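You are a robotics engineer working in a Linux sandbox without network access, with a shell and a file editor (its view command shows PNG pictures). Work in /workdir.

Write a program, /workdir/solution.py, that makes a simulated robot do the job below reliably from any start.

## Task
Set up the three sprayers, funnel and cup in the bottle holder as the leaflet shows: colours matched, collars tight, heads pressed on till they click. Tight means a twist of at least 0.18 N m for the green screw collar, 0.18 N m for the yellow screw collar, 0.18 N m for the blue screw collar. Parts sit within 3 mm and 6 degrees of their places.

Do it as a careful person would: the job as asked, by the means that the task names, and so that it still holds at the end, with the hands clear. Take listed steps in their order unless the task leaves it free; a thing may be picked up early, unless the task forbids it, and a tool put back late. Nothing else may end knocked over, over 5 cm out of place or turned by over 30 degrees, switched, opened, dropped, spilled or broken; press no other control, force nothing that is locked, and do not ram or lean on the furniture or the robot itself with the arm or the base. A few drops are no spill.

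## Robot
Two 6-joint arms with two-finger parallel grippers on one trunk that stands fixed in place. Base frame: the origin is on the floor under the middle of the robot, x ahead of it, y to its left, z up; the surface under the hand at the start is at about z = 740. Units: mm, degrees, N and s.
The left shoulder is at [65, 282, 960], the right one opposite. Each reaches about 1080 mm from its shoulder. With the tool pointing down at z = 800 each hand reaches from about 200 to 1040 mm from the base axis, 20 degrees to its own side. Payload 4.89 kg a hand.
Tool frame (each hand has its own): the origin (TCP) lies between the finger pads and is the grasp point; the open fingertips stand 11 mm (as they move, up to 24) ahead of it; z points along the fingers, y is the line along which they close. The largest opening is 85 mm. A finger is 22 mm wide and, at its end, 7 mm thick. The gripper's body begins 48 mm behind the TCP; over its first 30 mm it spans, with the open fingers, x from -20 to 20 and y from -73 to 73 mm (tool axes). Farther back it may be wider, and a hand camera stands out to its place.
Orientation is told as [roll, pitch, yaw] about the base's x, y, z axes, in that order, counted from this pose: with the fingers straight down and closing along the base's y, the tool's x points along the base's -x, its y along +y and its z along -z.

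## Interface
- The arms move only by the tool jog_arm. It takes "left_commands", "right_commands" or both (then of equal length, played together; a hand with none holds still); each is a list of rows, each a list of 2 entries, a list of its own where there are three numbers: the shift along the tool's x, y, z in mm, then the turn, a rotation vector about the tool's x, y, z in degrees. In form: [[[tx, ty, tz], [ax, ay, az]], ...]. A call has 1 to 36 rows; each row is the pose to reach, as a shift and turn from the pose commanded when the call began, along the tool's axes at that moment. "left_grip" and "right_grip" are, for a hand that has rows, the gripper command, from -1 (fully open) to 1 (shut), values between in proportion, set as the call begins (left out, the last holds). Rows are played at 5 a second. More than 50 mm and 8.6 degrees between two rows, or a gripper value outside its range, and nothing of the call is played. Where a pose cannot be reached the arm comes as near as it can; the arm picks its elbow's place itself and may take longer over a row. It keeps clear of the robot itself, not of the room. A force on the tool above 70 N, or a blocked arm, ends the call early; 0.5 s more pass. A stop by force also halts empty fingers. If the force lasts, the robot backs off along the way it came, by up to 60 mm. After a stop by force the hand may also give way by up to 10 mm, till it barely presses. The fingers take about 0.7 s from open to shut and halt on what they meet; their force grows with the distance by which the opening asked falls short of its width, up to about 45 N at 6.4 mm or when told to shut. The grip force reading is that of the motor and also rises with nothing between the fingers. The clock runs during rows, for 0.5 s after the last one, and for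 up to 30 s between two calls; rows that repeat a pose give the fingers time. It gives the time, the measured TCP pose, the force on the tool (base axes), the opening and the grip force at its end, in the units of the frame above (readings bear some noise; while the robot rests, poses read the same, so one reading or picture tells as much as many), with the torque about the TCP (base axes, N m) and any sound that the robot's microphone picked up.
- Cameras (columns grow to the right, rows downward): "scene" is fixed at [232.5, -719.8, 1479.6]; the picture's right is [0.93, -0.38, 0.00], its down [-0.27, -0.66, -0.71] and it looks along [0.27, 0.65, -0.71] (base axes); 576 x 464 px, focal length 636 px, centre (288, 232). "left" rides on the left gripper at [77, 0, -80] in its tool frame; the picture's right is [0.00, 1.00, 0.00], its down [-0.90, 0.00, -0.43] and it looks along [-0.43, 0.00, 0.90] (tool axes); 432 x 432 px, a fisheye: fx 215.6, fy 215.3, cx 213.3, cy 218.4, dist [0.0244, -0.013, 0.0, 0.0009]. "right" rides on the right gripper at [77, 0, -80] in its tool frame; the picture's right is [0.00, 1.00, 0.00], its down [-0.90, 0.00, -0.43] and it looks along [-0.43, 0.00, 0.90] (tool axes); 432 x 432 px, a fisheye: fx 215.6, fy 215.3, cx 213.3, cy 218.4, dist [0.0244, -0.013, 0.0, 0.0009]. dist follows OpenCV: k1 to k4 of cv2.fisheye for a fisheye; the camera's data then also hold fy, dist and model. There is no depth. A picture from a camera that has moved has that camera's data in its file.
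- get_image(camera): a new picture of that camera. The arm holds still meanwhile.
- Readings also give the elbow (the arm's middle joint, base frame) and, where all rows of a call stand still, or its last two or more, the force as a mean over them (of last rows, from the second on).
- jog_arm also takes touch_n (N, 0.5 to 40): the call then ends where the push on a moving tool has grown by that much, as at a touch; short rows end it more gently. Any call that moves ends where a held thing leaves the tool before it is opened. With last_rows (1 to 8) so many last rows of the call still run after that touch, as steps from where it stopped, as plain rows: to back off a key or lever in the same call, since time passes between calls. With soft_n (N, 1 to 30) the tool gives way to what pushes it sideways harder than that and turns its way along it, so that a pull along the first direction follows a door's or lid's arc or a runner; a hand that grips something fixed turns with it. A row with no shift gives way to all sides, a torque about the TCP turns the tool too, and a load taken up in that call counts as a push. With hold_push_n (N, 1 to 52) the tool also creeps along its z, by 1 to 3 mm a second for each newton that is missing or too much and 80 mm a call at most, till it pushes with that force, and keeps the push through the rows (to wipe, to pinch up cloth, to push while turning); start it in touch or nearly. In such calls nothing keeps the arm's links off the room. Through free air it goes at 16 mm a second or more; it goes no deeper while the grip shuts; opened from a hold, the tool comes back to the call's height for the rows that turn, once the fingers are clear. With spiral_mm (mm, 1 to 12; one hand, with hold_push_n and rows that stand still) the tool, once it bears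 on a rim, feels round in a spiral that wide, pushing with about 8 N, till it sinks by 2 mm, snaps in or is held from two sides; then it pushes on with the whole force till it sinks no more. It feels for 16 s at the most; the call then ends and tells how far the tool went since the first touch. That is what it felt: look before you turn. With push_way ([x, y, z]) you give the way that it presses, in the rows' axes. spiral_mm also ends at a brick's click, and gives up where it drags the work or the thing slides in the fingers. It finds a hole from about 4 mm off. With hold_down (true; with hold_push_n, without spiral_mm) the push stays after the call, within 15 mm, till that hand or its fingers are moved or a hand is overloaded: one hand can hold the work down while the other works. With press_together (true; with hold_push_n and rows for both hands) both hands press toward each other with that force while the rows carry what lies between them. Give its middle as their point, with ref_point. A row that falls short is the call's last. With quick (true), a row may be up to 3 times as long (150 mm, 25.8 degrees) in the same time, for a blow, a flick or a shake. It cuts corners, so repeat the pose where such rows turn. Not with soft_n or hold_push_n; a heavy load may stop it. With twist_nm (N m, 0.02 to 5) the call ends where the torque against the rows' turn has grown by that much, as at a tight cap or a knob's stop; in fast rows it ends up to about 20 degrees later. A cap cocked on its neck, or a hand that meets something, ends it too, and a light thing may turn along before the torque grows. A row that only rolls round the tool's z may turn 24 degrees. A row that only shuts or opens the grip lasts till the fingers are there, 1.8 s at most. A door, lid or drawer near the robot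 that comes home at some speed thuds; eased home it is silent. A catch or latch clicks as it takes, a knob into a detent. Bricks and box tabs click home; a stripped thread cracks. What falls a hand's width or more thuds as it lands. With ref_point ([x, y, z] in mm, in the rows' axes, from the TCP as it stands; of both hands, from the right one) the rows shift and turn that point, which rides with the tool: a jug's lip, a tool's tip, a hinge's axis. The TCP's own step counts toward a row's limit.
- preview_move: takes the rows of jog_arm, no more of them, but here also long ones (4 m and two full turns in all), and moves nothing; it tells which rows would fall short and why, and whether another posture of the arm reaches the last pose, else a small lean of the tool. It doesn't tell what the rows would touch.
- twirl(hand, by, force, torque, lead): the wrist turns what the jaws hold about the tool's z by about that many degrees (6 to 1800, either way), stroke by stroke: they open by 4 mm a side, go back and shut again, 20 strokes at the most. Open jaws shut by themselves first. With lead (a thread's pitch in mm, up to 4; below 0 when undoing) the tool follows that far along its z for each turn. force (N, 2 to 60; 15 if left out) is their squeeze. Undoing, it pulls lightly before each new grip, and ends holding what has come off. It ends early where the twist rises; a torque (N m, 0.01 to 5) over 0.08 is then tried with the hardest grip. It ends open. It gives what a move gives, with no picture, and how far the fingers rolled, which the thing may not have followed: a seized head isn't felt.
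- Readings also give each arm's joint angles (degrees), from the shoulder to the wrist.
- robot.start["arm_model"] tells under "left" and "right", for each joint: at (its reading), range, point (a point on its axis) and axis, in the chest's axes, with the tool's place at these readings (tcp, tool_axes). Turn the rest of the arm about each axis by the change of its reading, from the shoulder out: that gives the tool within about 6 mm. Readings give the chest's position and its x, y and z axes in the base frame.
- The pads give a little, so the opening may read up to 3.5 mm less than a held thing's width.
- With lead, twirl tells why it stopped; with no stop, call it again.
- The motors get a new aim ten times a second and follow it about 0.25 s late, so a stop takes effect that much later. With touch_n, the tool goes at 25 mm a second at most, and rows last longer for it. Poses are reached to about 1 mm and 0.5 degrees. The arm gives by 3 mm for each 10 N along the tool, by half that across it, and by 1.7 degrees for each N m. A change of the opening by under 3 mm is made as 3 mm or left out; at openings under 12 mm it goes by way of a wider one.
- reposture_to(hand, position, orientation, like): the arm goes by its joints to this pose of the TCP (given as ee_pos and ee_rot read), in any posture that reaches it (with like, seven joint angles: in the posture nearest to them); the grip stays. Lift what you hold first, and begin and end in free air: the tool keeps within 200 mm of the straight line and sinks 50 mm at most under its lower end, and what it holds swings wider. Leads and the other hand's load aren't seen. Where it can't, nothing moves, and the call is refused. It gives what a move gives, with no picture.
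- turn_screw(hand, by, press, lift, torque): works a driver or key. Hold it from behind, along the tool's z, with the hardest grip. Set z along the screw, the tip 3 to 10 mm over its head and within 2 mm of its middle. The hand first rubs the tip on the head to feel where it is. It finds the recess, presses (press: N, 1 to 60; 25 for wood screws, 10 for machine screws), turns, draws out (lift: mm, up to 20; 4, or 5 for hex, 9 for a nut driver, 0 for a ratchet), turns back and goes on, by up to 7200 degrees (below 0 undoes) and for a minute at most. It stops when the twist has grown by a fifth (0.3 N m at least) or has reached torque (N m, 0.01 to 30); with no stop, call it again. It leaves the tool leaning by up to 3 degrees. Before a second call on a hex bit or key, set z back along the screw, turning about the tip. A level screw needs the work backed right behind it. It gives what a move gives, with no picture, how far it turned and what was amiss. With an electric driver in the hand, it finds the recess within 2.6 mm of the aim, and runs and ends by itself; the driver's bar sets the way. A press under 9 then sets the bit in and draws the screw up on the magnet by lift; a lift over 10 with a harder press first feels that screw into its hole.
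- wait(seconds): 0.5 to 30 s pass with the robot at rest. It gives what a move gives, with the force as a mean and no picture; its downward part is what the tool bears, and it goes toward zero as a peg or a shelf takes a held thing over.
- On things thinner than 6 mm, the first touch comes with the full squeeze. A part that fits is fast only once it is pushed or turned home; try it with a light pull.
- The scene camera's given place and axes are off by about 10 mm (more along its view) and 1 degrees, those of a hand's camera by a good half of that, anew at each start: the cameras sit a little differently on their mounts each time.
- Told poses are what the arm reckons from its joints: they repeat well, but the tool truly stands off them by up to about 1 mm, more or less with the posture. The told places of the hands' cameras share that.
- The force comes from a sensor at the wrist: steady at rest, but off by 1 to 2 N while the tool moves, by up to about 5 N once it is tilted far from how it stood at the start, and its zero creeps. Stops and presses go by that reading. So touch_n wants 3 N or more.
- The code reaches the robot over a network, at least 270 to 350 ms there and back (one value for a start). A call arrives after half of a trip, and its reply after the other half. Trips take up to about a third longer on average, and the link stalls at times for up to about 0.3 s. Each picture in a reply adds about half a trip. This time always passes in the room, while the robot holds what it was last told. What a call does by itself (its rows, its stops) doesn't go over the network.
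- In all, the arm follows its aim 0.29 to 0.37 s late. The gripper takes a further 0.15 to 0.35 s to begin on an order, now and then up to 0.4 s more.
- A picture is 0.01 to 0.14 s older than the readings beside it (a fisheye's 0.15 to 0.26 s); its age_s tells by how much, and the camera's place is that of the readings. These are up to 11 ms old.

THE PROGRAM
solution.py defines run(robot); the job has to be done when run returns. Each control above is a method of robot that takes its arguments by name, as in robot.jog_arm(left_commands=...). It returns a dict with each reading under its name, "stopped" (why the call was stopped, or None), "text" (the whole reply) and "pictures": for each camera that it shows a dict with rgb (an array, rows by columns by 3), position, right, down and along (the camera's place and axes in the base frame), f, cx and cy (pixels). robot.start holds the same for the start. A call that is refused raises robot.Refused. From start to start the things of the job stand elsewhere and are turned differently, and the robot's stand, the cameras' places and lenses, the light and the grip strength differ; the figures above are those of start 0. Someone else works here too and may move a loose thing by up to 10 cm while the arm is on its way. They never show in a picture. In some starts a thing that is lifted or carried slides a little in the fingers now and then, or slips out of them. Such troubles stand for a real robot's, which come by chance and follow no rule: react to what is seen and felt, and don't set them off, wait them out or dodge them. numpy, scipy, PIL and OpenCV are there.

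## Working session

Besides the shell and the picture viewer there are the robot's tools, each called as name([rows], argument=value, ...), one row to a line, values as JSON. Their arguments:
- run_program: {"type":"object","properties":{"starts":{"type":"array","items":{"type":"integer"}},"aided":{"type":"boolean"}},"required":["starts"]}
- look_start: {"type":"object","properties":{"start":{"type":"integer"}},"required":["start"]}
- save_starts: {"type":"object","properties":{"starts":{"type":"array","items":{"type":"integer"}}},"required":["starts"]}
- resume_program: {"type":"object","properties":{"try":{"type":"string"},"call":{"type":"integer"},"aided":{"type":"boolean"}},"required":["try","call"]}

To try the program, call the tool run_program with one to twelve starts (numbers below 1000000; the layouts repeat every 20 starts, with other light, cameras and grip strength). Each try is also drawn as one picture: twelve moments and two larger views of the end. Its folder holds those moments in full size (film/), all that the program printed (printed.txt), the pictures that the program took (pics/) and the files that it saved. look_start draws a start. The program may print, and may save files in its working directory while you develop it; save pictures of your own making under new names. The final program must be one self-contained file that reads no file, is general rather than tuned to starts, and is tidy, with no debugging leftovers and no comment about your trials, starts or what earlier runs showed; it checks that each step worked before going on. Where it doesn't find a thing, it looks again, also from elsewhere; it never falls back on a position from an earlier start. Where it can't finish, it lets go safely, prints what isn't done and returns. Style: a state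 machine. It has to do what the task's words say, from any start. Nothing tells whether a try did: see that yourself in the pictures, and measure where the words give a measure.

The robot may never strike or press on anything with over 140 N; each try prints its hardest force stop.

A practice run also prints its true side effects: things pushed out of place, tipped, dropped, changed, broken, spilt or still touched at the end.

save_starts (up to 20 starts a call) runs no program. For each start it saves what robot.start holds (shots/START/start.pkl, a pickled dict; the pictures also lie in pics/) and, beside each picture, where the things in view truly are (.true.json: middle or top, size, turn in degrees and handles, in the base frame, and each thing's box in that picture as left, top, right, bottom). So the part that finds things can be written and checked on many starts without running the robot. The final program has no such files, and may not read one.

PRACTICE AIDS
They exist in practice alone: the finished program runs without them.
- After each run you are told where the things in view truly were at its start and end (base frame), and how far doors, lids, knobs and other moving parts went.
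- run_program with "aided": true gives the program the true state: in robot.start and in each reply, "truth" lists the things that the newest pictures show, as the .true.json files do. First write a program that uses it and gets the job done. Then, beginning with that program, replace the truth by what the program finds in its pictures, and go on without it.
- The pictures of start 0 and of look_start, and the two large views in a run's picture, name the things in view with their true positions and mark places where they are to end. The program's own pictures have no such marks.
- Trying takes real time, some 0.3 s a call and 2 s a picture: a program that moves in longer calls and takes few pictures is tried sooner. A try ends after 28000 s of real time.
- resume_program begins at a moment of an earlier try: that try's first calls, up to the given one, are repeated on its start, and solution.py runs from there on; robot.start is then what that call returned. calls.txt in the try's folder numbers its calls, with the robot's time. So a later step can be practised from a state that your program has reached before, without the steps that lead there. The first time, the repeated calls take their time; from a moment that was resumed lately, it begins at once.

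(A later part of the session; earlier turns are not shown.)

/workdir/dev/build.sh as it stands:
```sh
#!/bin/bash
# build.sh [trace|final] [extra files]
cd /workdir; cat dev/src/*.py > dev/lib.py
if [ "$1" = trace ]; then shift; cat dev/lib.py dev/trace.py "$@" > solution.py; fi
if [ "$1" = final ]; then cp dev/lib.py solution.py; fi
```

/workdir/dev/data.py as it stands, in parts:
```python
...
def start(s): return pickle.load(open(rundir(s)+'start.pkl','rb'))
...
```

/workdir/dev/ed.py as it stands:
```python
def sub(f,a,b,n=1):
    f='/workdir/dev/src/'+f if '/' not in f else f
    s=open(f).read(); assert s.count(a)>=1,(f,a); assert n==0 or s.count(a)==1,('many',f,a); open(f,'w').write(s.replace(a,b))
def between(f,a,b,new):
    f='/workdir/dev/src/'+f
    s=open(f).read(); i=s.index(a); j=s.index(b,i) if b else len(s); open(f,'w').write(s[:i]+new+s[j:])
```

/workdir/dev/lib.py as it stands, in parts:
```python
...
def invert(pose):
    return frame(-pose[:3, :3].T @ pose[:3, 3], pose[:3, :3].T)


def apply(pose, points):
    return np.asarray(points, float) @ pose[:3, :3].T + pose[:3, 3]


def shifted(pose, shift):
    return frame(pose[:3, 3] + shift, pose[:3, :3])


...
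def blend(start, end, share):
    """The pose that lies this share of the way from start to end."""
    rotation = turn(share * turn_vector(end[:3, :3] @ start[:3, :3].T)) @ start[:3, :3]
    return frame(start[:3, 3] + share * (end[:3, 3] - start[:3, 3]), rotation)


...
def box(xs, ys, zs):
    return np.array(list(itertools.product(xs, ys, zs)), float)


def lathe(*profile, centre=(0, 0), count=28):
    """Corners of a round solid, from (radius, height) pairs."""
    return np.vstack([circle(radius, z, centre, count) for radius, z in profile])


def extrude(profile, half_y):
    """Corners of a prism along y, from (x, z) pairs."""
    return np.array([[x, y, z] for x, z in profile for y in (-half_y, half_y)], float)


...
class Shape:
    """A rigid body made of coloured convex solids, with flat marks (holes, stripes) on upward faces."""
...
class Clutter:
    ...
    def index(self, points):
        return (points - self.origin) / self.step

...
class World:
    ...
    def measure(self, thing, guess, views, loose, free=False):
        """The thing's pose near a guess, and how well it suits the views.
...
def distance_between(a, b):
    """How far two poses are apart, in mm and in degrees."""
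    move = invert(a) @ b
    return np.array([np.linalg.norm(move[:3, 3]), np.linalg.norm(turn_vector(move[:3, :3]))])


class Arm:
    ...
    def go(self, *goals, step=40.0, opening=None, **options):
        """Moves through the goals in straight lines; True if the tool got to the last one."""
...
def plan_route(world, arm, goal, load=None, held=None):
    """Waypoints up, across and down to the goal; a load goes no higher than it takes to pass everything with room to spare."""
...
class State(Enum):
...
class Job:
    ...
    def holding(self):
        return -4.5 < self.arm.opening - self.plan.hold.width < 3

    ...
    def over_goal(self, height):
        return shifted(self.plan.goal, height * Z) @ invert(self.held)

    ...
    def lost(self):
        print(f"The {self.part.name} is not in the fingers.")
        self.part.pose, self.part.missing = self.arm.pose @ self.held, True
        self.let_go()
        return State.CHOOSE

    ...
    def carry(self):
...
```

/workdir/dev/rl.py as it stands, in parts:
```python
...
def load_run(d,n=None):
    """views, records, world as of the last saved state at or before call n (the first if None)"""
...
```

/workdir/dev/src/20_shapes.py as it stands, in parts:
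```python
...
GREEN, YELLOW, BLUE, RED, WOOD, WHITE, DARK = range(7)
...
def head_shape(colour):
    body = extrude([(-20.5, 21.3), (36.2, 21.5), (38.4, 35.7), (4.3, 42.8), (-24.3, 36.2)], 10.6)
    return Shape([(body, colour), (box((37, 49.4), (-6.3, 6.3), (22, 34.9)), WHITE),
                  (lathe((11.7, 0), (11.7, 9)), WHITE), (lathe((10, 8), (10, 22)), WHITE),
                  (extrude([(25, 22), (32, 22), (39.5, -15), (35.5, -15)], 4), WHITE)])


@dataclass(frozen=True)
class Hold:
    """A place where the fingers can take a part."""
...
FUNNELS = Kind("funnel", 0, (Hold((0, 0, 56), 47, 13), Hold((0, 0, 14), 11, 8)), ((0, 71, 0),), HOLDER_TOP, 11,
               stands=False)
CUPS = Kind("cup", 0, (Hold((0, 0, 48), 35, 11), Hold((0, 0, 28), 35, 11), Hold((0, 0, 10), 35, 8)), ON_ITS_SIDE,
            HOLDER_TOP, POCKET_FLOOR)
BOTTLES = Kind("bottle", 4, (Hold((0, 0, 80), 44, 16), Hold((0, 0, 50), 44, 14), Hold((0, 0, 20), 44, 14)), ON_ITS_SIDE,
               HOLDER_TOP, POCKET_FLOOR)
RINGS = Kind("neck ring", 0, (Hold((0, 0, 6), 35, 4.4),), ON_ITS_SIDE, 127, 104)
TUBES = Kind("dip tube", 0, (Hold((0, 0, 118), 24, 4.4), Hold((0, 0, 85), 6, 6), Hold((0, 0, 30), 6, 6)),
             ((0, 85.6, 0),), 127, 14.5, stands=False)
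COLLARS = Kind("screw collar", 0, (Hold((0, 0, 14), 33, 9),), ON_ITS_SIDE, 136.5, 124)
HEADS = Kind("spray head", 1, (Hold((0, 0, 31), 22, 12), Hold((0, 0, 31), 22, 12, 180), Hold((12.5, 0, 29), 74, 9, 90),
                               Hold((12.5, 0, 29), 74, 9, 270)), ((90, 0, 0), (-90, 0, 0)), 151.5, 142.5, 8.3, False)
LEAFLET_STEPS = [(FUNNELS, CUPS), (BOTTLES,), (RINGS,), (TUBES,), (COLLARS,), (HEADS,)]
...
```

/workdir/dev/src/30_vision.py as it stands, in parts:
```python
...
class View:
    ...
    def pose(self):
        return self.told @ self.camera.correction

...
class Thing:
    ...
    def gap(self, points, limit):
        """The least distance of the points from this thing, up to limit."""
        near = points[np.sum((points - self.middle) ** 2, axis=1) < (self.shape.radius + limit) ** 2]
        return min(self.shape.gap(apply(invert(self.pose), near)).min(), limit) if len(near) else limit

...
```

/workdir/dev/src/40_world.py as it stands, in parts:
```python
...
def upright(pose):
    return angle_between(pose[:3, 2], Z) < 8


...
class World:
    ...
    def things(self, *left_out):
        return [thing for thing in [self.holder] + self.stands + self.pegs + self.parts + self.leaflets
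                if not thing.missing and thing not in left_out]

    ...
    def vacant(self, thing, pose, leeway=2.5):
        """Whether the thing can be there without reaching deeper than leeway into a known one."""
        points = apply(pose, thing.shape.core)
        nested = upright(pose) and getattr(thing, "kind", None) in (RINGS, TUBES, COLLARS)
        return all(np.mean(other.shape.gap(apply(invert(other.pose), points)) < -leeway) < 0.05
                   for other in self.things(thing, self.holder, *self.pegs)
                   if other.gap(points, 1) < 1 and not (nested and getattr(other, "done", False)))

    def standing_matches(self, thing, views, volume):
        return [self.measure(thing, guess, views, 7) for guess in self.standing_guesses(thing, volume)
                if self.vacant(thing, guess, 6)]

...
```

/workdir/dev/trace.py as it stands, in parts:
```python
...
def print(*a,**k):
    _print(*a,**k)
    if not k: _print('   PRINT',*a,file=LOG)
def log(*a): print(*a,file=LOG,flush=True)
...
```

View /workdir/v/a.png

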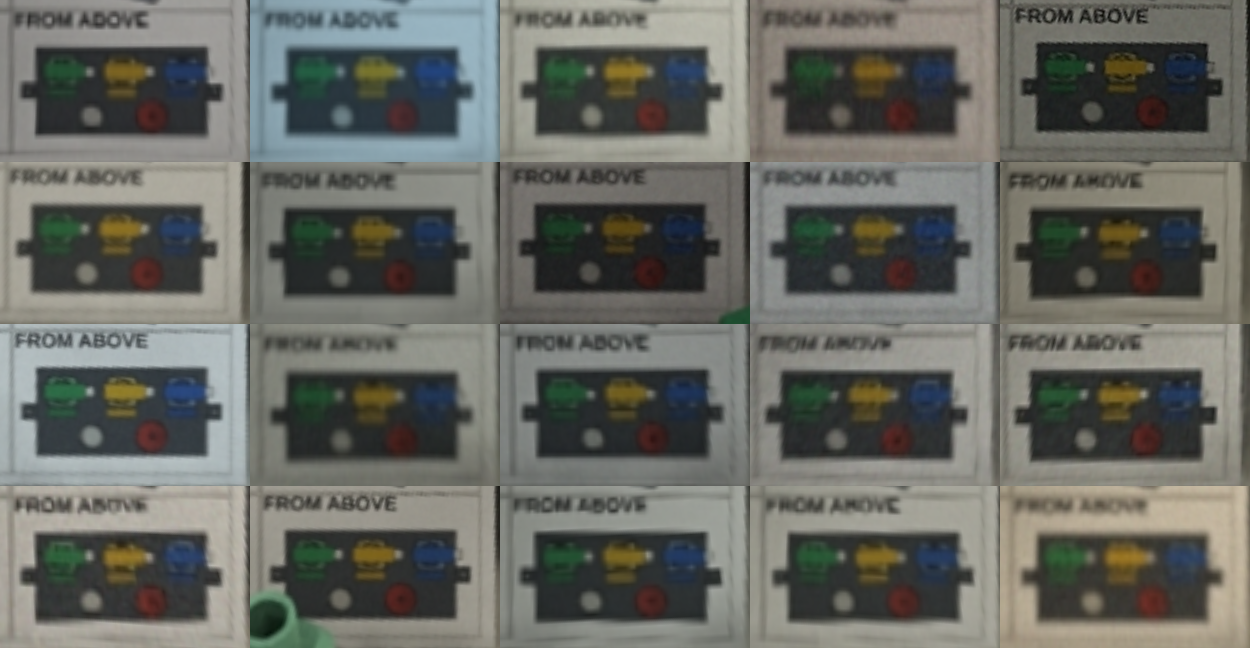

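```bash
cd /workdir && cat > dev/drop1.py <<'EOF'

# ---- practice only: opens the fingers on the way, so that recovery from a fall can be practised
DROP_CHANCE={FUNNELS:.4,CUPS:.4,BOTTLES:.2,RINGS:.25,TUBES:.3,COLLARS:.25,HEADS:.35}
SEED=1
def prepare(job,spy):
    rng=np.random.default_rng(SEED+int(spy.start['left_ee_pos'][0]*10)); carry=job.carry; dropped=set()
    def dropping():
        arm,part=job.arm,job.part
        if part in dropped or part.tries>1 or rng.random()>DROP_CHANCE[part.kind]: return carry()
        dropped.add(part)
        arm.go(shifted(arm.aim,30*Z),step=12)
        goals=plan_route(job.world,arm,job.over_goal(job.plan.place.depth+14),part,job.held); poses=[]
        for a,b in zip([arm.aim]+goals,goals):
            n=int(max(distance_between(a,b)/(25,6.5)))+1; poses+=[blend(a,b,k/n) for k in range(1,n+1)]
        k=int(rng.uniform(0,len(poses)-2))
        if k: arm.go(*poses[:k],step=26)
        if job.holding(): arm.go(*poses[k:k+5],step=26,opening=min(job.plan.hold.width+8,85))
        log('DROPPED',part.name,(arm.pose@job.held)[:3,3])
        return job.lost()
    job.carry=dropping
    for name in ('choose','search','tighten'):
        def guarded(f=getattr(job,name)):
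            try: return f()
            except GiveUp as e:
                print('GAVE UP',e); p=job.part; order=[k for ks in LEAFLET_STEPS for k in ks]
                job.world.parts=[q for q in job.world.parts if not(q is p or p.colour is not None and q.colour==p.colour and order.index(q.kind)>order.index(p.kind))]
                return State.CHOOSE
        setattr(job,name,guarded)
EOF
(OMP_NUM_THREADS=1 python dev/t13.py 20 21 22 23 24 25 26 27 28 29 > v/a.txt 2>&1 &  OMP_NUM_THREADS=1 python dev/t13.py 30 31 32 33 34 35 36 37 38 39 > v/b.txt 2>&1; wait; cat v/a.txt v/b.txt | grep -v '^ ' | cut -d'[' -f1;  cat v/a.txt v/b.txt | grep -o '[a-z]* \(inf\|[2-9]\.[0-9]\)[^,]*' | tr '\n' ';'); bash dev/build.sh trace dev/drop1.py
```

```text
Still running in the background as job /tmp/bash_jobs.1000/78e1bac6fb9f (pid 3953).
```

```bash
cat /tmp/bash_jobs.1000/78e1bac6fb9f/stdout /tmp/bash_jobs.1000/78e1bac6fb9f/stderr
```

```text
20 54 s 89 67 71 93 56 82 92 91 93 88 88 0(green dip tube MISSING) 0(yellow dip tube MISSING) 0(blue dip tube MISSING) 90 86 94 84 81 88 
21 62 s 89 81 66 88 90 84 81 91 91 83 88 0(green dip tube MISSING) 0(yellow dip tube MISSING) 0(blue dip tube MISSING) 97 91 95 80 76 85 
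22 54 s 89 57 69 96 85 80 89 87 91 82 89 0(green dip tube MISSING) 0(yellow dip tube MISSING) 0(blue dip tube MISSING) 94 87 91 81 75 82 
23 53 s 91 66 73 94 79 81 80 88 87 85 84 0(green dip tube MISSING) 0(yellow dip tube MISSING) 0(blue dip tube MISSING) 96 92 90 77 71 83 
24 59 s 89 62 68 94 76 81 88 87 81 85 95 0(green dip tube MISSING) 0(yellow dip tube MISSING) 0(blue dip tube MISSING) 95 92 96 83 66 81 
25 47 s 90 63 57 93 54 80 89 87 81 73 92 0(green dip tube MISSING) 0(yellow dip tube MISSING) 0(blue dip tube MISSING) 94 87 95 80 82 84 
26 52 s 85 66 60 91 86 74 84 88 91 80 93 0(green dip tube MISSING) 0(yellow dip tube MISSING) 0(blue dip tube MISSING) 95 80 95 72 72 77 
27 41 s 82 60 54 95 54 74 85 87 81 87 88 0(green dip tube MISSING) 0(yellow dip tube MISSING) 0(blue dip tube MISSING) 92 94 95 82 67 70 
28 59 s 86 62 56 96 61 83 81 81 90 73 94 0(green dip tube MISSING) 0(yellow dip tube MISSING) 0(blue dip tube MISSING) 89 90 95 56 84 81 
29 53 s 82 75 52 92 66 83 36(yellow bottle MISSING) 80 88 85 94 0(green dip tube MISSING) 0(yellow dip tube MISSING) 0(blue dip tube MISSING) 90 78 93 87 72 87 
30 54 s 89 57 59 91 73 83 86 87 93 66 93 0(green dip tube MISSING) 0(yellow dip tube MISSING) 0(blue dip tube MISSING) 96 89 86 81 78 85 
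31 58 s 89 48 64 97 72 78 86 80 76 84 91 0(green dip tube MISSING) 0(yellow dip tube MISSING) 0(blue dip tube MISSING) 92 90 88 73 79 82 
32 55 s 84 61 63 73 95 86 86 89 94 83 94 0(green dip tube MISSING) 0(yellow dip tube MISSING) 0(blue dip tube MISSING) 97 93 96 81 79 89 
33 56 s 89 66 60 93 83 79 94 85 85 88 90 0(green dip tube MISSING) 0(yellow dip tube MISSING) 0(blue dip tube MISSING) 90 87 94 82 81 81 
34 54 s 92 69 60 97 65 75 67 89 87 67 92 0(green dip tube MISSING) 0(yellow dip tube MISSING) 0(blue dip tube MISSING) 86 93 92 87 87 85 
35 45 s 89 60 57 96 95 86 76 88 93 84 97 0(green dip tube MISSING) 0(yellow dip tube MISSING) 0(blue dip tube MISSING) 88 88 96 85 82 87 
36 48 s 87 61 60 97 47 79 94 86 91 85 92 0(green dip tube MISSING) 0(yellow dip tube MISSING) 0(blue dip tube MISSING) 91 91 94 75 71 77 
37 43 s 86 65 45 91 49 79 91 67 93 89 87 0(green dip tube MISSING) 0(yellow dip tube MISSING) 0(blue dip tube MISSING) 94 93 94 84 79 86 
38 59 s 87 69 68 95 83 86 84 90 80 80 94 0(green dip tube MISSING) 0(yellow dip tube MISSING) 0(blue dip tube MISSING) 92 92 95 84 80 88 
39 56 s 60 60 67 85 78 85 83 89 74 79 87 0(green dip tube MISSING) 0(yellow dip tube MISSING) 0(blue dip tube MISSING) 93 93 91 82 79 80 
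head 4.4r STAGE;ring 4.3r STAGE;bott 3.3l L6;head 2.7r L24; 7.0);coll 4.0r STAGE;coll 4.2r STAGE;
```

```bash
cd /workdir && cat > dev/a5.py <<'EOF'
from rl import *
def pitch(P): return np.degrees(np.arcsin(-P[2,0])),np.degrees(np.arcsin(P[2,1]))
for run in ('013_start1','013_start2','013_start5','013_start6','013_start9'):
    V,R,W=load_run('runs/'+run); V2,R2,W2=load_run('runs/'+run,9999)
    for nm,vs,w,r in (('peg',V[:22],W,R[21]),('end',V2[-4:],W2,R2[-3])):
        out=[]
        for p in w.parts:
            if p.kind is HEADS:
                P,q=w.measure(p,p.pose,vs,3,True); P,q=w.measure(p,P,vs,2,True)
                t=[t for rr in ([r] if nm=='peg' else R2[-4:]) for t in rr['truth'] if t['name']==p.name]
                out.append('%s q%.2f pitch %.1f roll %.1f z %.1f'%(p.name[:1],q,*pitch(P),P[2,3])+(' true tilt %s d %s'%(t[0]['tilt'],(apply(P,(11,0,14.5))-t[0]['centre']).round(1)) if t else ''))
        print(run,nm,' | '.join(out))
EOF
python dev/a5.py
```

```text
013_start1 peg g q0.92 pitch -1.1 roll -0.0 z 781.7 true tilt 3 d [-0.2 -0.2  0.4] | y q0.85 pitch -0.9 roll 0.2 z 781.7 true tilt 3 d [-0.3  0.3  0.4] | b q0.91 pitch -1.2 roll -0.3 z 781.7
013_start1 end g q0.72 pitch -2.7 roll 0.1 z 881.6 true tilt 1 d [ 0.1  1.7 -0.4] | y q0.69 pitch -2.5 roll 0.4 z 881.8 true tilt 1 d [ 0.2  0.2 -0.3] | b q0.81 pitch -1.4 roll 1.1 z 882.3
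013_start2 peg g q0.88 pitch -0.7 roll -0.1 z 781.5 true tilt 3 d [-0.1  0.6  0.1] | y q0.82 pitch -0.8 roll -0.2 z 781.2 true tilt 3 d [ 0.1  0.7 -0.2] | b q0.91 pitch -0.4 roll -0.1 z 781.8
013_start2 end g q0.75 pitch -2.4 roll 0.3 z 881.7 true tilt 2 d [ 0.5  0.6 -0.4] | y q0.68 pitch -2.1 roll 0.6 z 881.5 true tilt 2 d [ 0.6  0.7 -0.6] | b q0.83 pitch -1.5 roll 0.7 z 881.8
013_start5 peg g q0.85 pitch -0.6 roll -0.1 z 781.9 true tilt 3 d [-0.1 -1.3  0.6] | y q0.90 pitch -0.8 roll -0.5 z 781.7 true tilt 3 d [-0.3 -1.1  0.4] | b q0.90 pitch -0.9 roll -0.3 z 781.6
013_start5 end g q0.82 pitch -3.3 roll 0.1 z 881.9 true tilt 1 d [-0.2 -0.2  0.1] | y q0.72 pitch -2.2 roll 1.5 z 882.0 true tilt 2 d [-0.6 -1.  -0.1] | b q0.83 pitch -1.5 roll 0.7 z 882.0
013_start6 peg g q0.84 pitch -1.1 roll -0.2 z 781.5 true tilt 3 d [-0.6  0.3  0.2] | y q0.88 pitch -0.8 roll -0.1 z 781.2 true tilt 3 d [-0.5 -0.5 -0.2] | b q0.89 pitch -1.2 roll -0.2 z 781.4
013_start6 end g q0.73 pitch -0.5 roll 0.1 z 882.5 true tilt 3 d [-0.5 -0.3  0.1] | y q0.73 pitch -2.8 roll -0.0 z 882.0 true tilt 1 d [-0.9 -0.3  0. ] | b q0.81 pitch -2.3 roll 0.5 z 881.8
013_start9 peg g q0.90 pitch -0.5 roll -0.1 z 781.3 true tilt 3 d [-0.4  0.5 -0.1] | y q0.80 pitch -0.8 roll 0.0 z 781.1 true tilt 3 d [-0.3  0.3 -0.2] | b q0.86 pitch -0.1 roll 0.1 z 781.6
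013_start9 end g q0.85 pitch -2.4 roll 0.2 z 881.9 true tilt 2 d [-1.2 -0.  -0.2] | y q0.73 pitch -0.2 roll 1.8 z 882.4 true tilt 5 d [-0.3 -0.1 -0.1] | b q0.84 pitch -1.1 roll 0.3 z 882.2
```

```bash
cd /workdir/dev && python - <<'EOF'
from ed import *
between('20_shapes.py','    body = extrude([(-20.5','@dataclass(frozen=True)\nclass Hold','''    body = extrude([(-21.2, 19.3), (35.4, 23.1), (36.7, 37.4), (2.2, 42.3), (-25.9, 33.9)], 10.6)
    return Shape([(body, colour), (box((35.5, 48.1), (-6.3, 6.3), (24, 37)), WHITE),
                  (lathe((11.7, 0), (11.7, 9)), WHITE), (lathe((10, 8), (10, 22)), WHITE),
                  (extrude([(24.2, 23), (31.2, 23.3), (41, -13.1), (37, -13.4)], 4), WHITE)])


''')
sub('20_shapes.py','Hold((12.5, 0, 29), 74, 9, 90)','Hold((11, 0, 30), 74, 9, 90)')
sub('20_shapes.py','Hold((12.5, 0, 29), 74, 9, 270)','Hold((11, 0, 30), 74, 9, 270)')
between('40_world.py','        points = apply(pose, thing.shape.core)','    def standing_matches','''        points, open_things = apply(pose, thing.shape.core), [self.holder] + self.pegs
        if thing in self.parts and upright(pose):
            open_things += self.stands + [part for part in self.parts if part.done and thing.kind in (RINGS, TUBES, COLLARS)]
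        return all(np.mean(other.shape.gap(apply(invert(other.pose), points)) < -leeway) < 0.05
                   for other in self.things(thing, *open_things) if other.gap(points, 1) < 1)

''')
EOF
cd ..; bash dev/build.sh trace dev/drop1.py; sed -i 's/(11,0,14.5)/(10.7,0,14.5)/' dev/a5.py; OMP_NUM_THREADS=1 python dev/a5.py > v/c.txt & (OMP_NUM_THREADS=1 python dev/t13.py 20 28 37 > v/a.txt 2>&1; wait; cat v/a.txt | cut -d'[' -f1); wait; cat v/c.txt
```

```text
20 42 s 89 67 71 93 56 82 92 91 93 88 88 78 72 68 90 86 94 87 84 91 
    8 s funn 0.0r, cup 0.1r, bott 0.0l, bott 0.1r, bott 0.1l, ring 0.1l, ring 0.5l, ring 0.8l L6, tube 0.0l, tube 0.1l, tube 0.2l, coll 0.1r, coll 0.1l, coll 0.2l, head 0.2r, head 0.3r, head 0.6r
28 47 s 86 62 56 96 61 83 81 81 90 73 94 79 73 63 89 90 95 68 88 90 
    4 s funn 0.1l, cup 0.1r, bott 0.0l, bott 0.0l, bott 0.2l, ring 0.0l, ring 0.1l, ring 0.2r, tube 0.0l, tube 0.1l, tube 0.2l, coll 0.1r, coll 0.1l, coll 0.8l L6, head 0.3r, head 0.5r, head 1.6r L12
37 41 s 86 65 45 91 49 79 91 67 93 89 87 77 65 59 94 93 94 93 85 92 
    9 s cup 0.1r, funn 0.1l, coll 4.2r STAGE, bott 0.1l, bott 0.2l, bott 0.3r, ring 0.1l, ring 0.3l, ring 0.8l L6, tube 0.4l, tube 0.7l L6, tube 0.9l L6, coll 0.1r, coll 0.3r, coll 0.4l, head 0.4r, head 0.5r, head 1.6r L12
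013_start1 peg g q0.91 pitch 1.7 roll 0.2 z 782.1 true tilt 3 d [-0.1 -0.3  0.3] | y q0.85 pitch 2.8 roll -0.0 z 782.5 true tilt 3 d [-0.4  0.5  0.5] | b q0.91 pitch 2.4 roll -0.4 z 782.3
013_start1 end g q0.77 pitch 0.3 roll 0.6 z 882.0 true tilt 1 d [ 0.1  1.6 -0.5] | y q0.69 pitch 0.3 roll 0.7 z 882.2 true tilt 1 d [ 0.2  0.2 -0.3] | b q0.80 pitch 1.8 roll 1.4 z 882.9
013_start2 peg g q0.88 pitch 3.0 roll -0.3 z 782.2 true tilt 3 d [-0.2  0.7  0.1] | y q0.81 pitch 3.0 roll 0.1 z 781.8 true tilt 3 d [ 0.1  0.8 -0.3] | b q0.91 pitch 3.4 roll -0.2 z 782.5
013_start2 end g q0.76 pitch 0.8 roll 0.7 z 882.2 true tilt 2 d [ 0.5  0.5 -0.4] | y q0.69 pitch 1.2 roll 0.9 z 882.1 true tilt 2 d [ 0.7  0.7 -0.7] | b q0.82 pitch 1.7 roll 0.9 z 882.3
013_start5 peg g q0.85 pitch 2.8 roll -0.6 z 782.5 true tilt 3 d [-0.2 -1.4  0.5] | y q0.90 pitch 2.8 roll -0.9 z 782.3 true tilt 3 d [-0.4 -1.1  0.3] | b q0.89 pitch 2.7 roll -0.6 z 782.2
013_start5 end g q0.82 pitch -0.1 roll 0.4 z 882.4 true tilt 1 d [-0.1 -0.3 -0.1] | y q0.72 pitch 0.4 roll 1.3 z 882.5 true tilt 2 d [-0.6 -0.8 -0.1] | b q0.78 pitch 1.6 roll -2.2 z 882.9
013_start6 peg g q0.85 pitch 2.5 roll -0.6 z 782.0 true tilt 3 d [-0.6  0.3  0.1] | y q0.88 pitch 2.9 roll -0.3 z 781.9 true tilt 3 d [-0.5 -0.4 -0.2] | b q0.89 pitch 2.5 roll -0.5 z 782.0
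013_start6 end g q0.71 pitch 2.2 roll -0.0 z 882.9 true tilt 3 d [-0.5 -0.4  0. ] | y q0.73 pitch 0.6 roll -0.1 z 882.6 true tilt 1 d [-0.9 -0.4 -0. ] | b q0.82 pitch 0.7 roll 0.9 z 882.4
013_start9 peg g q0.90 pitch 2.5 roll -0.4 z 781.9 true tilt 3 d [-0.4  0.5 -0.1] | y q0.80 pitch 3.0 roll 0.1 z 781.7 true tilt 3 d [-0.3  0.4 -0.4] | b q0.88 pitch 3.7 roll -0.1 z 782.3
013_start9 end g q0.83 pitch 0.9 roll 0.4 z 882.4 true tilt 2 d [-1.2 -0.2 -0.3] | y q0.74 pitch 3.4 roll 1.9 z 883.0 true tilt 5 d [-0.3 -0.2 -0.1] | b q0.83 pitch 2.0 roll 0.8 z 882.8
```

```bash
cd /workdir && ls && ls dev dev/src && wc -l dev/src/*.py && cat dev/build.sh && cat dev/drop1.py && cat dev/trace.py
```

```text
dev
pics
runs
shots
solution.py
start0
v
dev:
a1.py
a2.py
a3.py
a4.py
a5.py
base.py
build.sh
cache
cam.py
cams0.pkl
data.py
dbg.py
drop1.py
ed.py
geo.py
lib.py
mont.py
p0.py
p1.py
p2.py
rl.py
shapefit.py
short.py
src
t1.py
t10.py
t11.py
t12.py
t13.py
t14.py
t15.py
t16.py
t17.py
t18.py
t2.py
t3.py
t4.py
t5.py
t6.py
t7.py
t8.py
t9.py
trace.py

dev/src:
00_head.py
10_geometry.py
20_shapes.py
30_vision.py
35_search.py
40_world.py
50_arms.py
60_plan.py
70_job.py
   13 dev/src/00_head.py
  191 dev/src/10_geometry.py
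  125 dev/src/20_shapes.py
  328 dev/src/30_vision.py
   89 dev/src/35_search.py
  243 dev/src/40_world.py
  129 dev/src/50_arms.py
  166 dev/src/60_plan.py
  331 dev/src/70_job.py
 1615 total
#!/bin/bash
# build.sh [trace|final] [extra files]
cd /workdir; cat dev/src/*.py > dev/lib.py
if [ "$1" = trace ]; then shift; cat dev/lib.py dev/trace.py "$@" > solution.py; fi
if [ "$1" = final ]; then cp dev/lib.py solution.py; fi

# ---- practice only: opens the fingers on the way, so that recovery from a fall can be practised
DROP_CHANCE={FUNNELS:.4,CUPS:.4,BOTTLES:.2,RINGS:.25,TUBES:.3,COLLARS:.25,HEADS:.35}
SEED=1
def prepare(job,spy):
    rng=np.random.default_rng(SEED+int(spy.start['left_ee_pos'][0]*10)); carry=job.carry; dropped=set()
    def dropping():
        arm,part=job.arm,job.part
        if part in dropped or part.tries>1 or rng.random()>DROP_CHANCE[part.kind]: return carry()
        dropped.add(part)
        arm.go(shifted(arm.aim,30*Z),step=12)
        goals=plan_route(job.world,arm,job.over_goal(job.plan.place.depth+14),part,job.held); poses=[]
        for a,b in zip([arm.aim]+goals,goals):
            n=int(max(distance_between(a,b)/(25,6.5)))+1; poses+=[blend(a,b,k/n) for k in range(1,n+1)]
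        k=int(rng.uniform(0,len(poses)-2))
        if k: arm.go(*poses[:k],step=26)
        if job.holding(): arm.go(*poses[k:k+5],step=26,opening=min(job.plan.hold.width+8,85))
        log('DROPPED',part.name,(arm.pose@job.held)[:3,3])
        return job.lost()
    job.carry=dropping
    for name in ('choose','search','tighten'):
        def guarded(f=getattr(job,name)):
            try: return f()
            except GiveUp as e:
                print('GAVE UP',e); p=job.part; order=[k for ks in LEAFLET_STEPS for k in ks]
                job.world.parts=[q for q in job.world.parts if not(q is p or p.colour is not None and q.colour==p.colour and order.index(q.kind)>order.index(p.kind))]
                return State.CHOOSE
        setattr(job,name,guarded)


# ---- development only: logs calls, states and the errors against the truth
import pickle, time, re as _re
np.set_printoptions(precision=1,suppress=True,linewidth=200)
LOG=open('log.txt','w'); _print=print
def print(*a,**k):
    _print(*a,**k)
    if not k: _print('   PRINT',*a,file=LOG)
def log(*a): print(*a,file=LOG,flush=True)
def ps(T): return np.round(T[:3,3],1),np.round(turn_vector(T[:3,:3]),1)
def tname(p): return {'funnel':'small red funnel','cup':'dosing cup'}.get(p.name,'dip tube' if getattr(p,'kind',None) is TUBES else p.name)
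class Spy:
    def __init__(s,r): s.r=r; s.start=r.start; s.Refused=r.Refused; s.n=0; s.truth=r.start.get('truth'); s.pics=[]; s.job=None
    def __getattr__(s,name):
        f=getattr(s.r,name)
        def g(**k):
            r=f(**k); s.n+=1
            if r.get('truth'): s.truth=r['truth']
            if name=='get_image':
                h=k['camera']; a=[a for a in s.job.arms if a.side==h][0]
                s.pics.append(dict(n=s.n,side=h,picture=r['pictures'][h],opening=a.opening,truth=r.get('truth'),state=s.state,part=getattr(s.job.part,'name',None),held=s.job.held))
                log('   #%d picture %d'%(s.n,len(s.pics)-1),h)
            elif name!='preview_move':
                h=k.get('hand') or ('left' if 'left_commands' in k else 'right')
                o={a:b for a,b in k.items() if 'commands' not in a and a not in('hand','push_way')}
                extra=[l for l in r['text'].split('\n') if l.strip() and 'joints allow' not in l and not l.startswith(('left_','right_','chest','time','truth'))]
                log('   #%d'%s.n,name,h,len(k.get(h+'_commands',[])),o,'t',r['time'],r[h+'_ee_pos'],r[h+'_ee_rot'],'F',r[h+'_contact_force'],'T',r[h+'_torque'],'op',r[h+'_opening'],' | '.join(extra)[:420])
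            return r
        return g
def true_of(spy,p):
    c=[t for t in spy.truth or [] if t['name']==tname(p)]
    if not c or p.pose is None: return None
    return min(c,key=lambda t:np.linalg.norm(np.array(t['centre'])-p.middle))
def run(robot):
    spy=Spy(robot); job=Job(spy); spy.job=job; state=State.SURVEY; t0=time.process_time()
    if 'prepare' in globals(): state=prepare(job,spy) or state
    try:
        while state is not State.DONE:
            spy.state=state.name; log(state.name,getattr(job.part,'name',''),'cpu %.0f'%(time.process_time()-t0))
            was=state; n=len(spy.pics); state=job.step(state)
            p=job.part
            if was is State.CHOOSE and state is State.APPROACH:
                log('   plan',p.name,round(job.plan.cost,2),job.plan.arm.side,'pick',(p.pose@job.plan.grasp)[:3,3],'hold',p.kind.holds.index(job.plan.hold),'leans',[round(angle_between((T@job.plan.grasp)[:3,2],-Z)) for T in (p.pose,job.plan.goal)],'place',job.plan.place.cost,job.plan.goal[:3,3],'tilt',round(angle_between(p.pose[:3,2],Z)))
            if p is not None and len(spy.pics)>n:
                t=true_of(spy,p)
                if t: log('   believed',p.name,p.middle,'tilt %.0f'%angle_between(p.pose[:3,2],Z),'MISSING'*bool(p.missing),'truth',t['centre'],t.get('foot_top_z'),'yaw',t.get('yaw'),'tilt',t.get('tilt'))
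            if state is State.CHOOSE:
                pickle.dump(dict(n=spy.n,cams={a.side:(a.camera.correction,a.camera.table_tint) for a in job.arms},
                    things={t.name:(t.pose,t.missing,getattr(t,'done',None)) for t in [job.world.holder]+job.world.stands+job.world.parts},leaflets=[l.pose for l in job.world.leaflets],pegs=[l.pose for l in job.world.pegs]),open('state%03d.pkl'%spy.n,'wb'))
    finally:
        pickle.dump(spy.pics,open('pics.pkl','wb'))
```

```bash
cd /workdir && cat dev/src/70_job.py
```

```text
# ---------------------------------------------------------------- the job

class State(Enum):
    SURVEY = auto()
    CHOOSE = auto()
    SEARCH = auto()
    APPROACH = auto()
    GRIP = auto()
    CARRY = auto()
    ALIGN = auto()
    INSERT = auto()
    PRESS = auto()
    RELEASE = auto()
    CHECK = auto()
    TIGHTEN = auto()
    INSPECT = auto()
    LEAVE = auto()
    DONE = auto()


class GiveUp(Exception):
    """The job cannot be finished."""


SURVEY_HEIGHT = 1035.0
SURVEY_SPOTS = [(480, 330), (650, 330), (810, 330), (810, 110), (650, 110), (480, 110)]
HOLDER_LOOKS = [(-85, 280, 0), (0, 260, 0), (85, 280, 0), (0, 300, -20), (0, 280, 15)]
MOST_TRIES = 12


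class Job:
    """The state machine: each state is a method that does one step, checks it and names the next state."""

    def __init__(self, robot):
        self.robot, self.world = robot, World()
        self.arms = [Arm(robot, "left"), Arm(robot, "right")]
        self.part = self.plan = None
        self.held = None  # the held part's pose in the tool's frame
        self.sighted = self.tracing = None  # that pose and the part's outline, as the camera made them out
        self.pushes = 0

    def step(self, state):
        try:
            return getattr(self, state.name.lower())()
        except (GiveUp, self.robot.Refused) as reason:
            print(f"Stopping: {reason}")
            return State.DONE if state is State.LEAVE else State.LEAVE

    # -- moving and looking

    def use(self, arm):
        """Makes this the working arm; the other one gets out of the way."""
        for other in self.arms:
            if other is not arm and not other.at(other.rest) and not any(self.travel(other, other.rest) for _ in range(2)):
                raise GiveUp(f"the {other.side} arm cannot get out of the way")
        self.arm = arm

    def travel(self, arm, goal, opening=None):
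        load = None if self.held is None else self.part
        way = plan_route(self.world, arm, goal, load, self.held)
        return arm.go(*way, step=40 if load is None else 25, opening=opening)

    def look_from(self, pose):
        self.travel(self.arm, pose)
        return self.arm.look()

    def look_around(self, point):
        """Pictures of a point from all the sides that an arm can get to."""
        def lookouts(arm):
            poses = [next((pose for distance, pitch in ((280, -15), (280, 0), (340, -10), (340, 10), (420, 0))
                           for pose in [lookout(point, yaw, distance, pitch)] if np.isfinite(arm.strain(pose))
                           and self.world.crowding(arm.body(pose, WIDEST), 20) == 0), None) for yaw in (-120, -45, 45, 120)]
            return sorted((pose for pose in poses if pose is not None), key=arm.roll)

        self.use(max(self.arms, key=lambda arm: len(lookouts(arm)) + 0.5 * (arm is self.arm)))
        return [self.look_from(pose) for pose in lookouts(self.arm)]

    # -- the held part

    def holding(self):
        return -4.5 < self.arm.opening - self.plan.hold.width < 3

    def left_to_go(self):
        """How far the held part is above its goal."""
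        return (self.arm.pose @ self.held - self.plan.goal)[2, 3]

    def over_goal(self, height):
        return shifted(self.plan.goal, height * Z) @ invert(self.held)

    def fit_held(self, outline, view, guess, spread):
        """The held part's pose in the tool's frame, and how many edge points bear it out.

        Between the pads the part can only slide, mostly downwards, and pivot; spread tells how far (mm, degrees).
        """
        pads = view.tool @ frame(apply(self.held, self.plan.hold.middle), swing(Z, unit(view.tool[2, :3] * (1, 0, 1))))
        spreads = np.maximum(np.array([0.25, 0, 1, 0, 1.5, 0]) * spread, 0.2)
        pose, (edges,) = fit_pose(outline, view.tool @ guess, [view], spreads, (4, 3, 2, 2), about=pads)
        return invert(view.tool) @ pose, edges.support()

    def trace_held(self, view):
        self.sighted = self.fit_held(self.part.shape, view, self.held, 1)[0]
        self.tracing = Tracing(view, self.part.shape, view.tool @ self.sighted)

    def follow_slide(self, view):
        """Finds out whether the part has slid in the fingers since it was last seen, and allows for that."""
        middle, down = apply(self.sighted, self.plan.hold.middle), -view.tool[2, :3] * (1, 0, 1)
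        still = self.fit_held(self.tracing, view, self.sighted, 0)[1]
        pose, moved = max((self.fit_held(self.tracing, view, shifted(turned(self.sighted, angle * Y, middle), slide * down), 2)
                           for slide in (0, 4, 8, 12) for angle in (0, -6, 6, -12, 12, -20, 20)), key=lambda fit: fit[1])
        slid = moved - still > max(15, 0.12 * len(self.tracing.points))
        if slid:
            print(f"The {self.part.name} has slid in the fingers.")
            self.held, self.sighted = pose @ invert(self.sighted) @ self.held, pose
        self.part.pose = view.tool @ self.held
        return slid

    def let_go(self):
        """Opens the fingers where they are and lifts them clear."""
        self.held = None
        self.arm.grip(self.plan.opening)
        self.arm.go(shifted(self.arm.aim, HOVER * Z), step=20)

    def lost(self):
        print(f"The {self.part.name} is not in the fingers.")
        self.part.pose, self.part.missing = self.arm.pose @ self.held, True
        self.let_go()
        return State.CHOOSE

    # -- states

    def survey(self):
        """Pictures the table, finds the holder, checks the cameras against it and takes stock."""
        world, views = self.world, []
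        for arm in self.arms:
            self.use(arm)
            views += [self.look_from(tool_pose((x, y * arm.sign, SURVEY_HEIGHT), 0)) for x, y in SURVEY_SPOTS]
            learn_table_tint(arm.camera, views)
        volume = ColourVolume(views, (400, -350), (950, 350))
        for guess in volume.candidates(HOLDER.only_marks(HUES), spins(1, step=10), 2):
            top, close = apply(guess, HOLDER_TOP * Z), []
            for arm in reversed(self.arms):
                self.use(arm)
                arm.camera.correction = frame()
                poses = [lookout(top, *look) for look in HOLDER_LOOKS]
                close += [self.look_from(pose) for pose in poses if np.isfinite(arm.strain(pose))]
            pose, score = fit_cameras(close + nearest_views(views, top, 4), guess)
            if score > FOUND:
                world.holder.pose, world.holder.missing = pose, False
                for arm in self.arms:
                    arm.camera.margin = 2.0
                world.take_stock(views + close)
                world.map_clutter(views + close)
                return State.CHOOSE
        raise GiveUp("the holder was not found")

    def choose(self):
        """Takes the leaflet's first unfinished step, and in it the part that is easiest to get at."""
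        world = self.world
        self.part = next((part for part in world.parts if part.missing), None)
        if self.part is not None:
            return State.SEARCH
        due = next((due for kinds in LEAFLET_STEPS
                    if (due := [part for part in world.parts if part.kind in kinds and not part.done])), None)
        if due is None:
            return State.INSPECT
        for self.part in due:
            if self.part.kind is not HEADS and self.part.tries and world.seated(self.part):
                self.part.done = self.part.kind is not COLLARS
                return State.CHOOSE if self.part.done else State.TIGHTEN
        self.part, self.plan = plan_next(world, self.arms, due)
        self.part.tries += 1
        if np.isinf(self.plan.cost) or self.part.tries > MOST_TRIES:
            raise GiveUp(f"the {self.part.name} cannot be brought to its place")
        self.part.pose = self.plan.start
        return State.APPROACH

    def search(self):
        """Looks for a missing part where it was last seen, then wherever something like it showed, then everywhere."""
        world, part = self.world, self.part
        last = world.holder.middle if part.pose is None else part.middle
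        spots = sorted(table_grid((380, 610, 840), (-390, -130, 130, 390)).reshape(-1, 3),
                       key=lambda spot: np.linalg.norm(spot - last))
        spots, seen = [last] * (part.pose is not None) + spots, []
        while spots:
            spot = np.append(spots.pop(0)[:2], TABLE + 20)
            seen.append(spot[:2])
            views = self.look_around(spot)
            world.recheck(views)
            pose, score = world.take_stock(views, spot[:2] - 230, spot[:2] + 230, True).get(part, (None, 0))
            if score > 0.25 and np.linalg.norm(seen - (middle := apply(pose, part.shape.centre))[:2], axis=1).min() > 70:
                part.missing = True
                spots.insert(0, middle)
            if not part.missing:
                return State.CHOOSE
        raise GiveUp(f"the {part.name} was not found")

    def approach(self):
        """Hovers over the part and looks where exactly it is now."""
        part, plan = self.part, self.plan
        self.use(plan.arm)
        if not self.travel(self.arm, shifted(part.pose @ plan.grasp, HOVER * Z), plan.opening):
            return State.CHOOSE
        pose, score = self.world.measure(part, part.pose, [self.arm.look()], 4)
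        if score < 0.35:
            print(f"The {part.name} is no longer where it was.")
            part.missing = True
            return State.CHOOSE
        moved, part.pose = distance_between(part.pose, pose), pose
        return State.GRIP if np.all(moved < (6, 10)) else State.CHOOSE

    def grip(self):
        part, plan, arm = self.part, self.plan, self.arm
        tool = part.pose @ plan.grasp
        if not arm.go(shifted(tool, (HOVER - 15) * Z), tool, step=5, touch_n=6) and not arm.at(tool):
            print(f"The hand met something on its way to the {part.name}.")
            arm.go(shifted(tool, HOVER * Z), step=20)
            part.missing = True
            return State.CHOOSE
        arm.grip(0)
        miss = invert(tool) @ arm.pose
        self.held = invert(plan.grasp @ frame(miss[:3, 3] * (1, 0, 1), turn(turn_vector(miss[:3, :3]) * Y)))
        if not self.holding():
            return self.lost()
        self.trace_held(arm.look())
        return State.CARRY

    def carry(self):
        arm, self.pushes = self.arm, 0
        arrived = (arm.go(shifted(arm.aim, 30 * Z), step=12)
                   and self.travel(arm, self.over_goal(self.plan.place.depth + 14)))
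        if not self.holding():
            return self.lost()
        self.pushes += not arrived
        return State.ALIGN

    def align(self):
        """Sees how the part sits in the fingers and where exactly it has to go."""
        view = self.arm.look()
        self.follow_slide(view)
        if self.plan.place.final:
            self.plan.goal = frame(self.world.sight_seat(self.part, view), self.plan.goal[:3, :3])
        return State.INSERT

    def insert(self):
        """Lowers the part by touch, and feels for the opening if it stands on the rim."""
        part, place, arm = self.part, self.plan.place, self.arm
        self.pushes += 1
        arm.go(self.over_goal(place.depth + 8), self.over_goal(-8), step=4, touch_n=6)
        if place.depth and self.holding() and self.left_to_go() > part.kind.slack:
            arm.push_down(9, spiral_mm=5)
        if not self.holding():
            return self.lost()
        if place.depth and self.left_to_go() > part.kind.slack and self.pushes < 3:
            arm.go(shifted(arm.aim, (place.depth + 14 - self.left_to_go()) * Z), step=10)
            return State.ALIGN if self.holding() else self.lost()
        return State.PRESS if part.kind is HEADS and place.final else State.RELEASE

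    def press(self):
        """Presses a head on till it clicks, if it still sits straight."""
        arm = self.arm
        if self.follow_slide(arm.look()) and self.pushes < 3:
            arm.go(shifted(arm.aim, 20 * Z), step=10)
            return State.ALIGN if self.holding() else self.lost()
        for force in (20, 32):
            arm.go(shifted(arm.aim, -24 * Z), step=2, touch_n=force)
            if "snap" in arm.reply["text"] or "click" in arm.reply["text"]:
                self.part.done = True
                break
        return State.RELEASE

    def release(self):
        self.part.pose = self.arm.pose @ self.held
        self.let_go()
        return State.CHECK

    def check(self):
        """Looks whether the part has stayed where it was put; if in doubt it is looked for from all sides."""
        part = self.part
        felt = abs((part.pose - self.plan.goal)[2, 3])
        part.pose, score = self.world.measure(part, self.plan.goal, [self.arm.look()], 2)
        if not part.done:
            part.missing = score < FOUND or felt > 3 or not upright(part.pose) or (
                self.plan.place.final and not self.world.seated(part))
        return State.CHOOSE

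    def tighten(self):
        """Screws a collar down till its twist is well over what counts as tight."""
        part = self.part
        part.tries += 1
        hold = COLLARS.holds[0]
        plans = [Plan(0, arm, hold, grasp_on(part, hold, 0, [frame()])[0]) for arm in self.arms]
        for plan in plans:
            plan.cost, plan.start = easiest(self.world, part, plan, likenesses(part, frame(part.pose[:3, 3])), np.inf)
        self.plan = plan = min(plans, key=lambda plan: plan.cost + 0.3 * (plan.arm is not self.arm))
        if np.isinf(plan.cost) or part.tries > MOST_TRIES:
            raise GiveUp(f"the {part.name} cannot be tightened")
        self.use(plan.arm)
        arm, tool = plan.arm, plan.start @ plan.grasp
        if not (self.travel(arm, shifted(tool, 35 * Z), plan.opening) and arm.go(tool, step=5, touch_n=6)):
            part.missing = True
        else:
            arm.twirl(1400, force=15, torque=COLLAR_TWIST, lead=THREAD_LEAD)
            part.done = "twist" in (arm.reply["stopped"] or "")
            part.pose = shifted(part.pose, (TABLE + TIGHT_COLLAR - part.pose[2, 3]) * Z)
        self.let_go()
        part.pose = self.world.measure(part, part.pose, [arm.look()], 2)[0]
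        return State.CHOOSE

    def inspect(self):
        """Looks the whole set over once more."""
        self.world.recheck(self.look_around(self.world.holder.middle + 60 * Z))
        return State.LEAVE if all(part.done for part in self.world.parts) else State.CHOOSE

    def leave(self):
        """Sets down what may still be held, takes both hands clear and reports."""
        undone = [part.name for part in self.world.parts if not part.done]
        print("Not done: " + ", ".join(undone) if undone else "The sprayer set is complete.")
        if self.held is not None:
            self.arm.go(shifted(self.arm.aim, (TABLE - self.arm.aim[2, 3]) * Z), step=5, touch_n=5)
            self.let_go()
        self.use(None)
        return State.DONE


def run(robot):
    job, state = Job(robot), State.SURVEY
    while state is not State.DONE:
        state = job.step(state)
```

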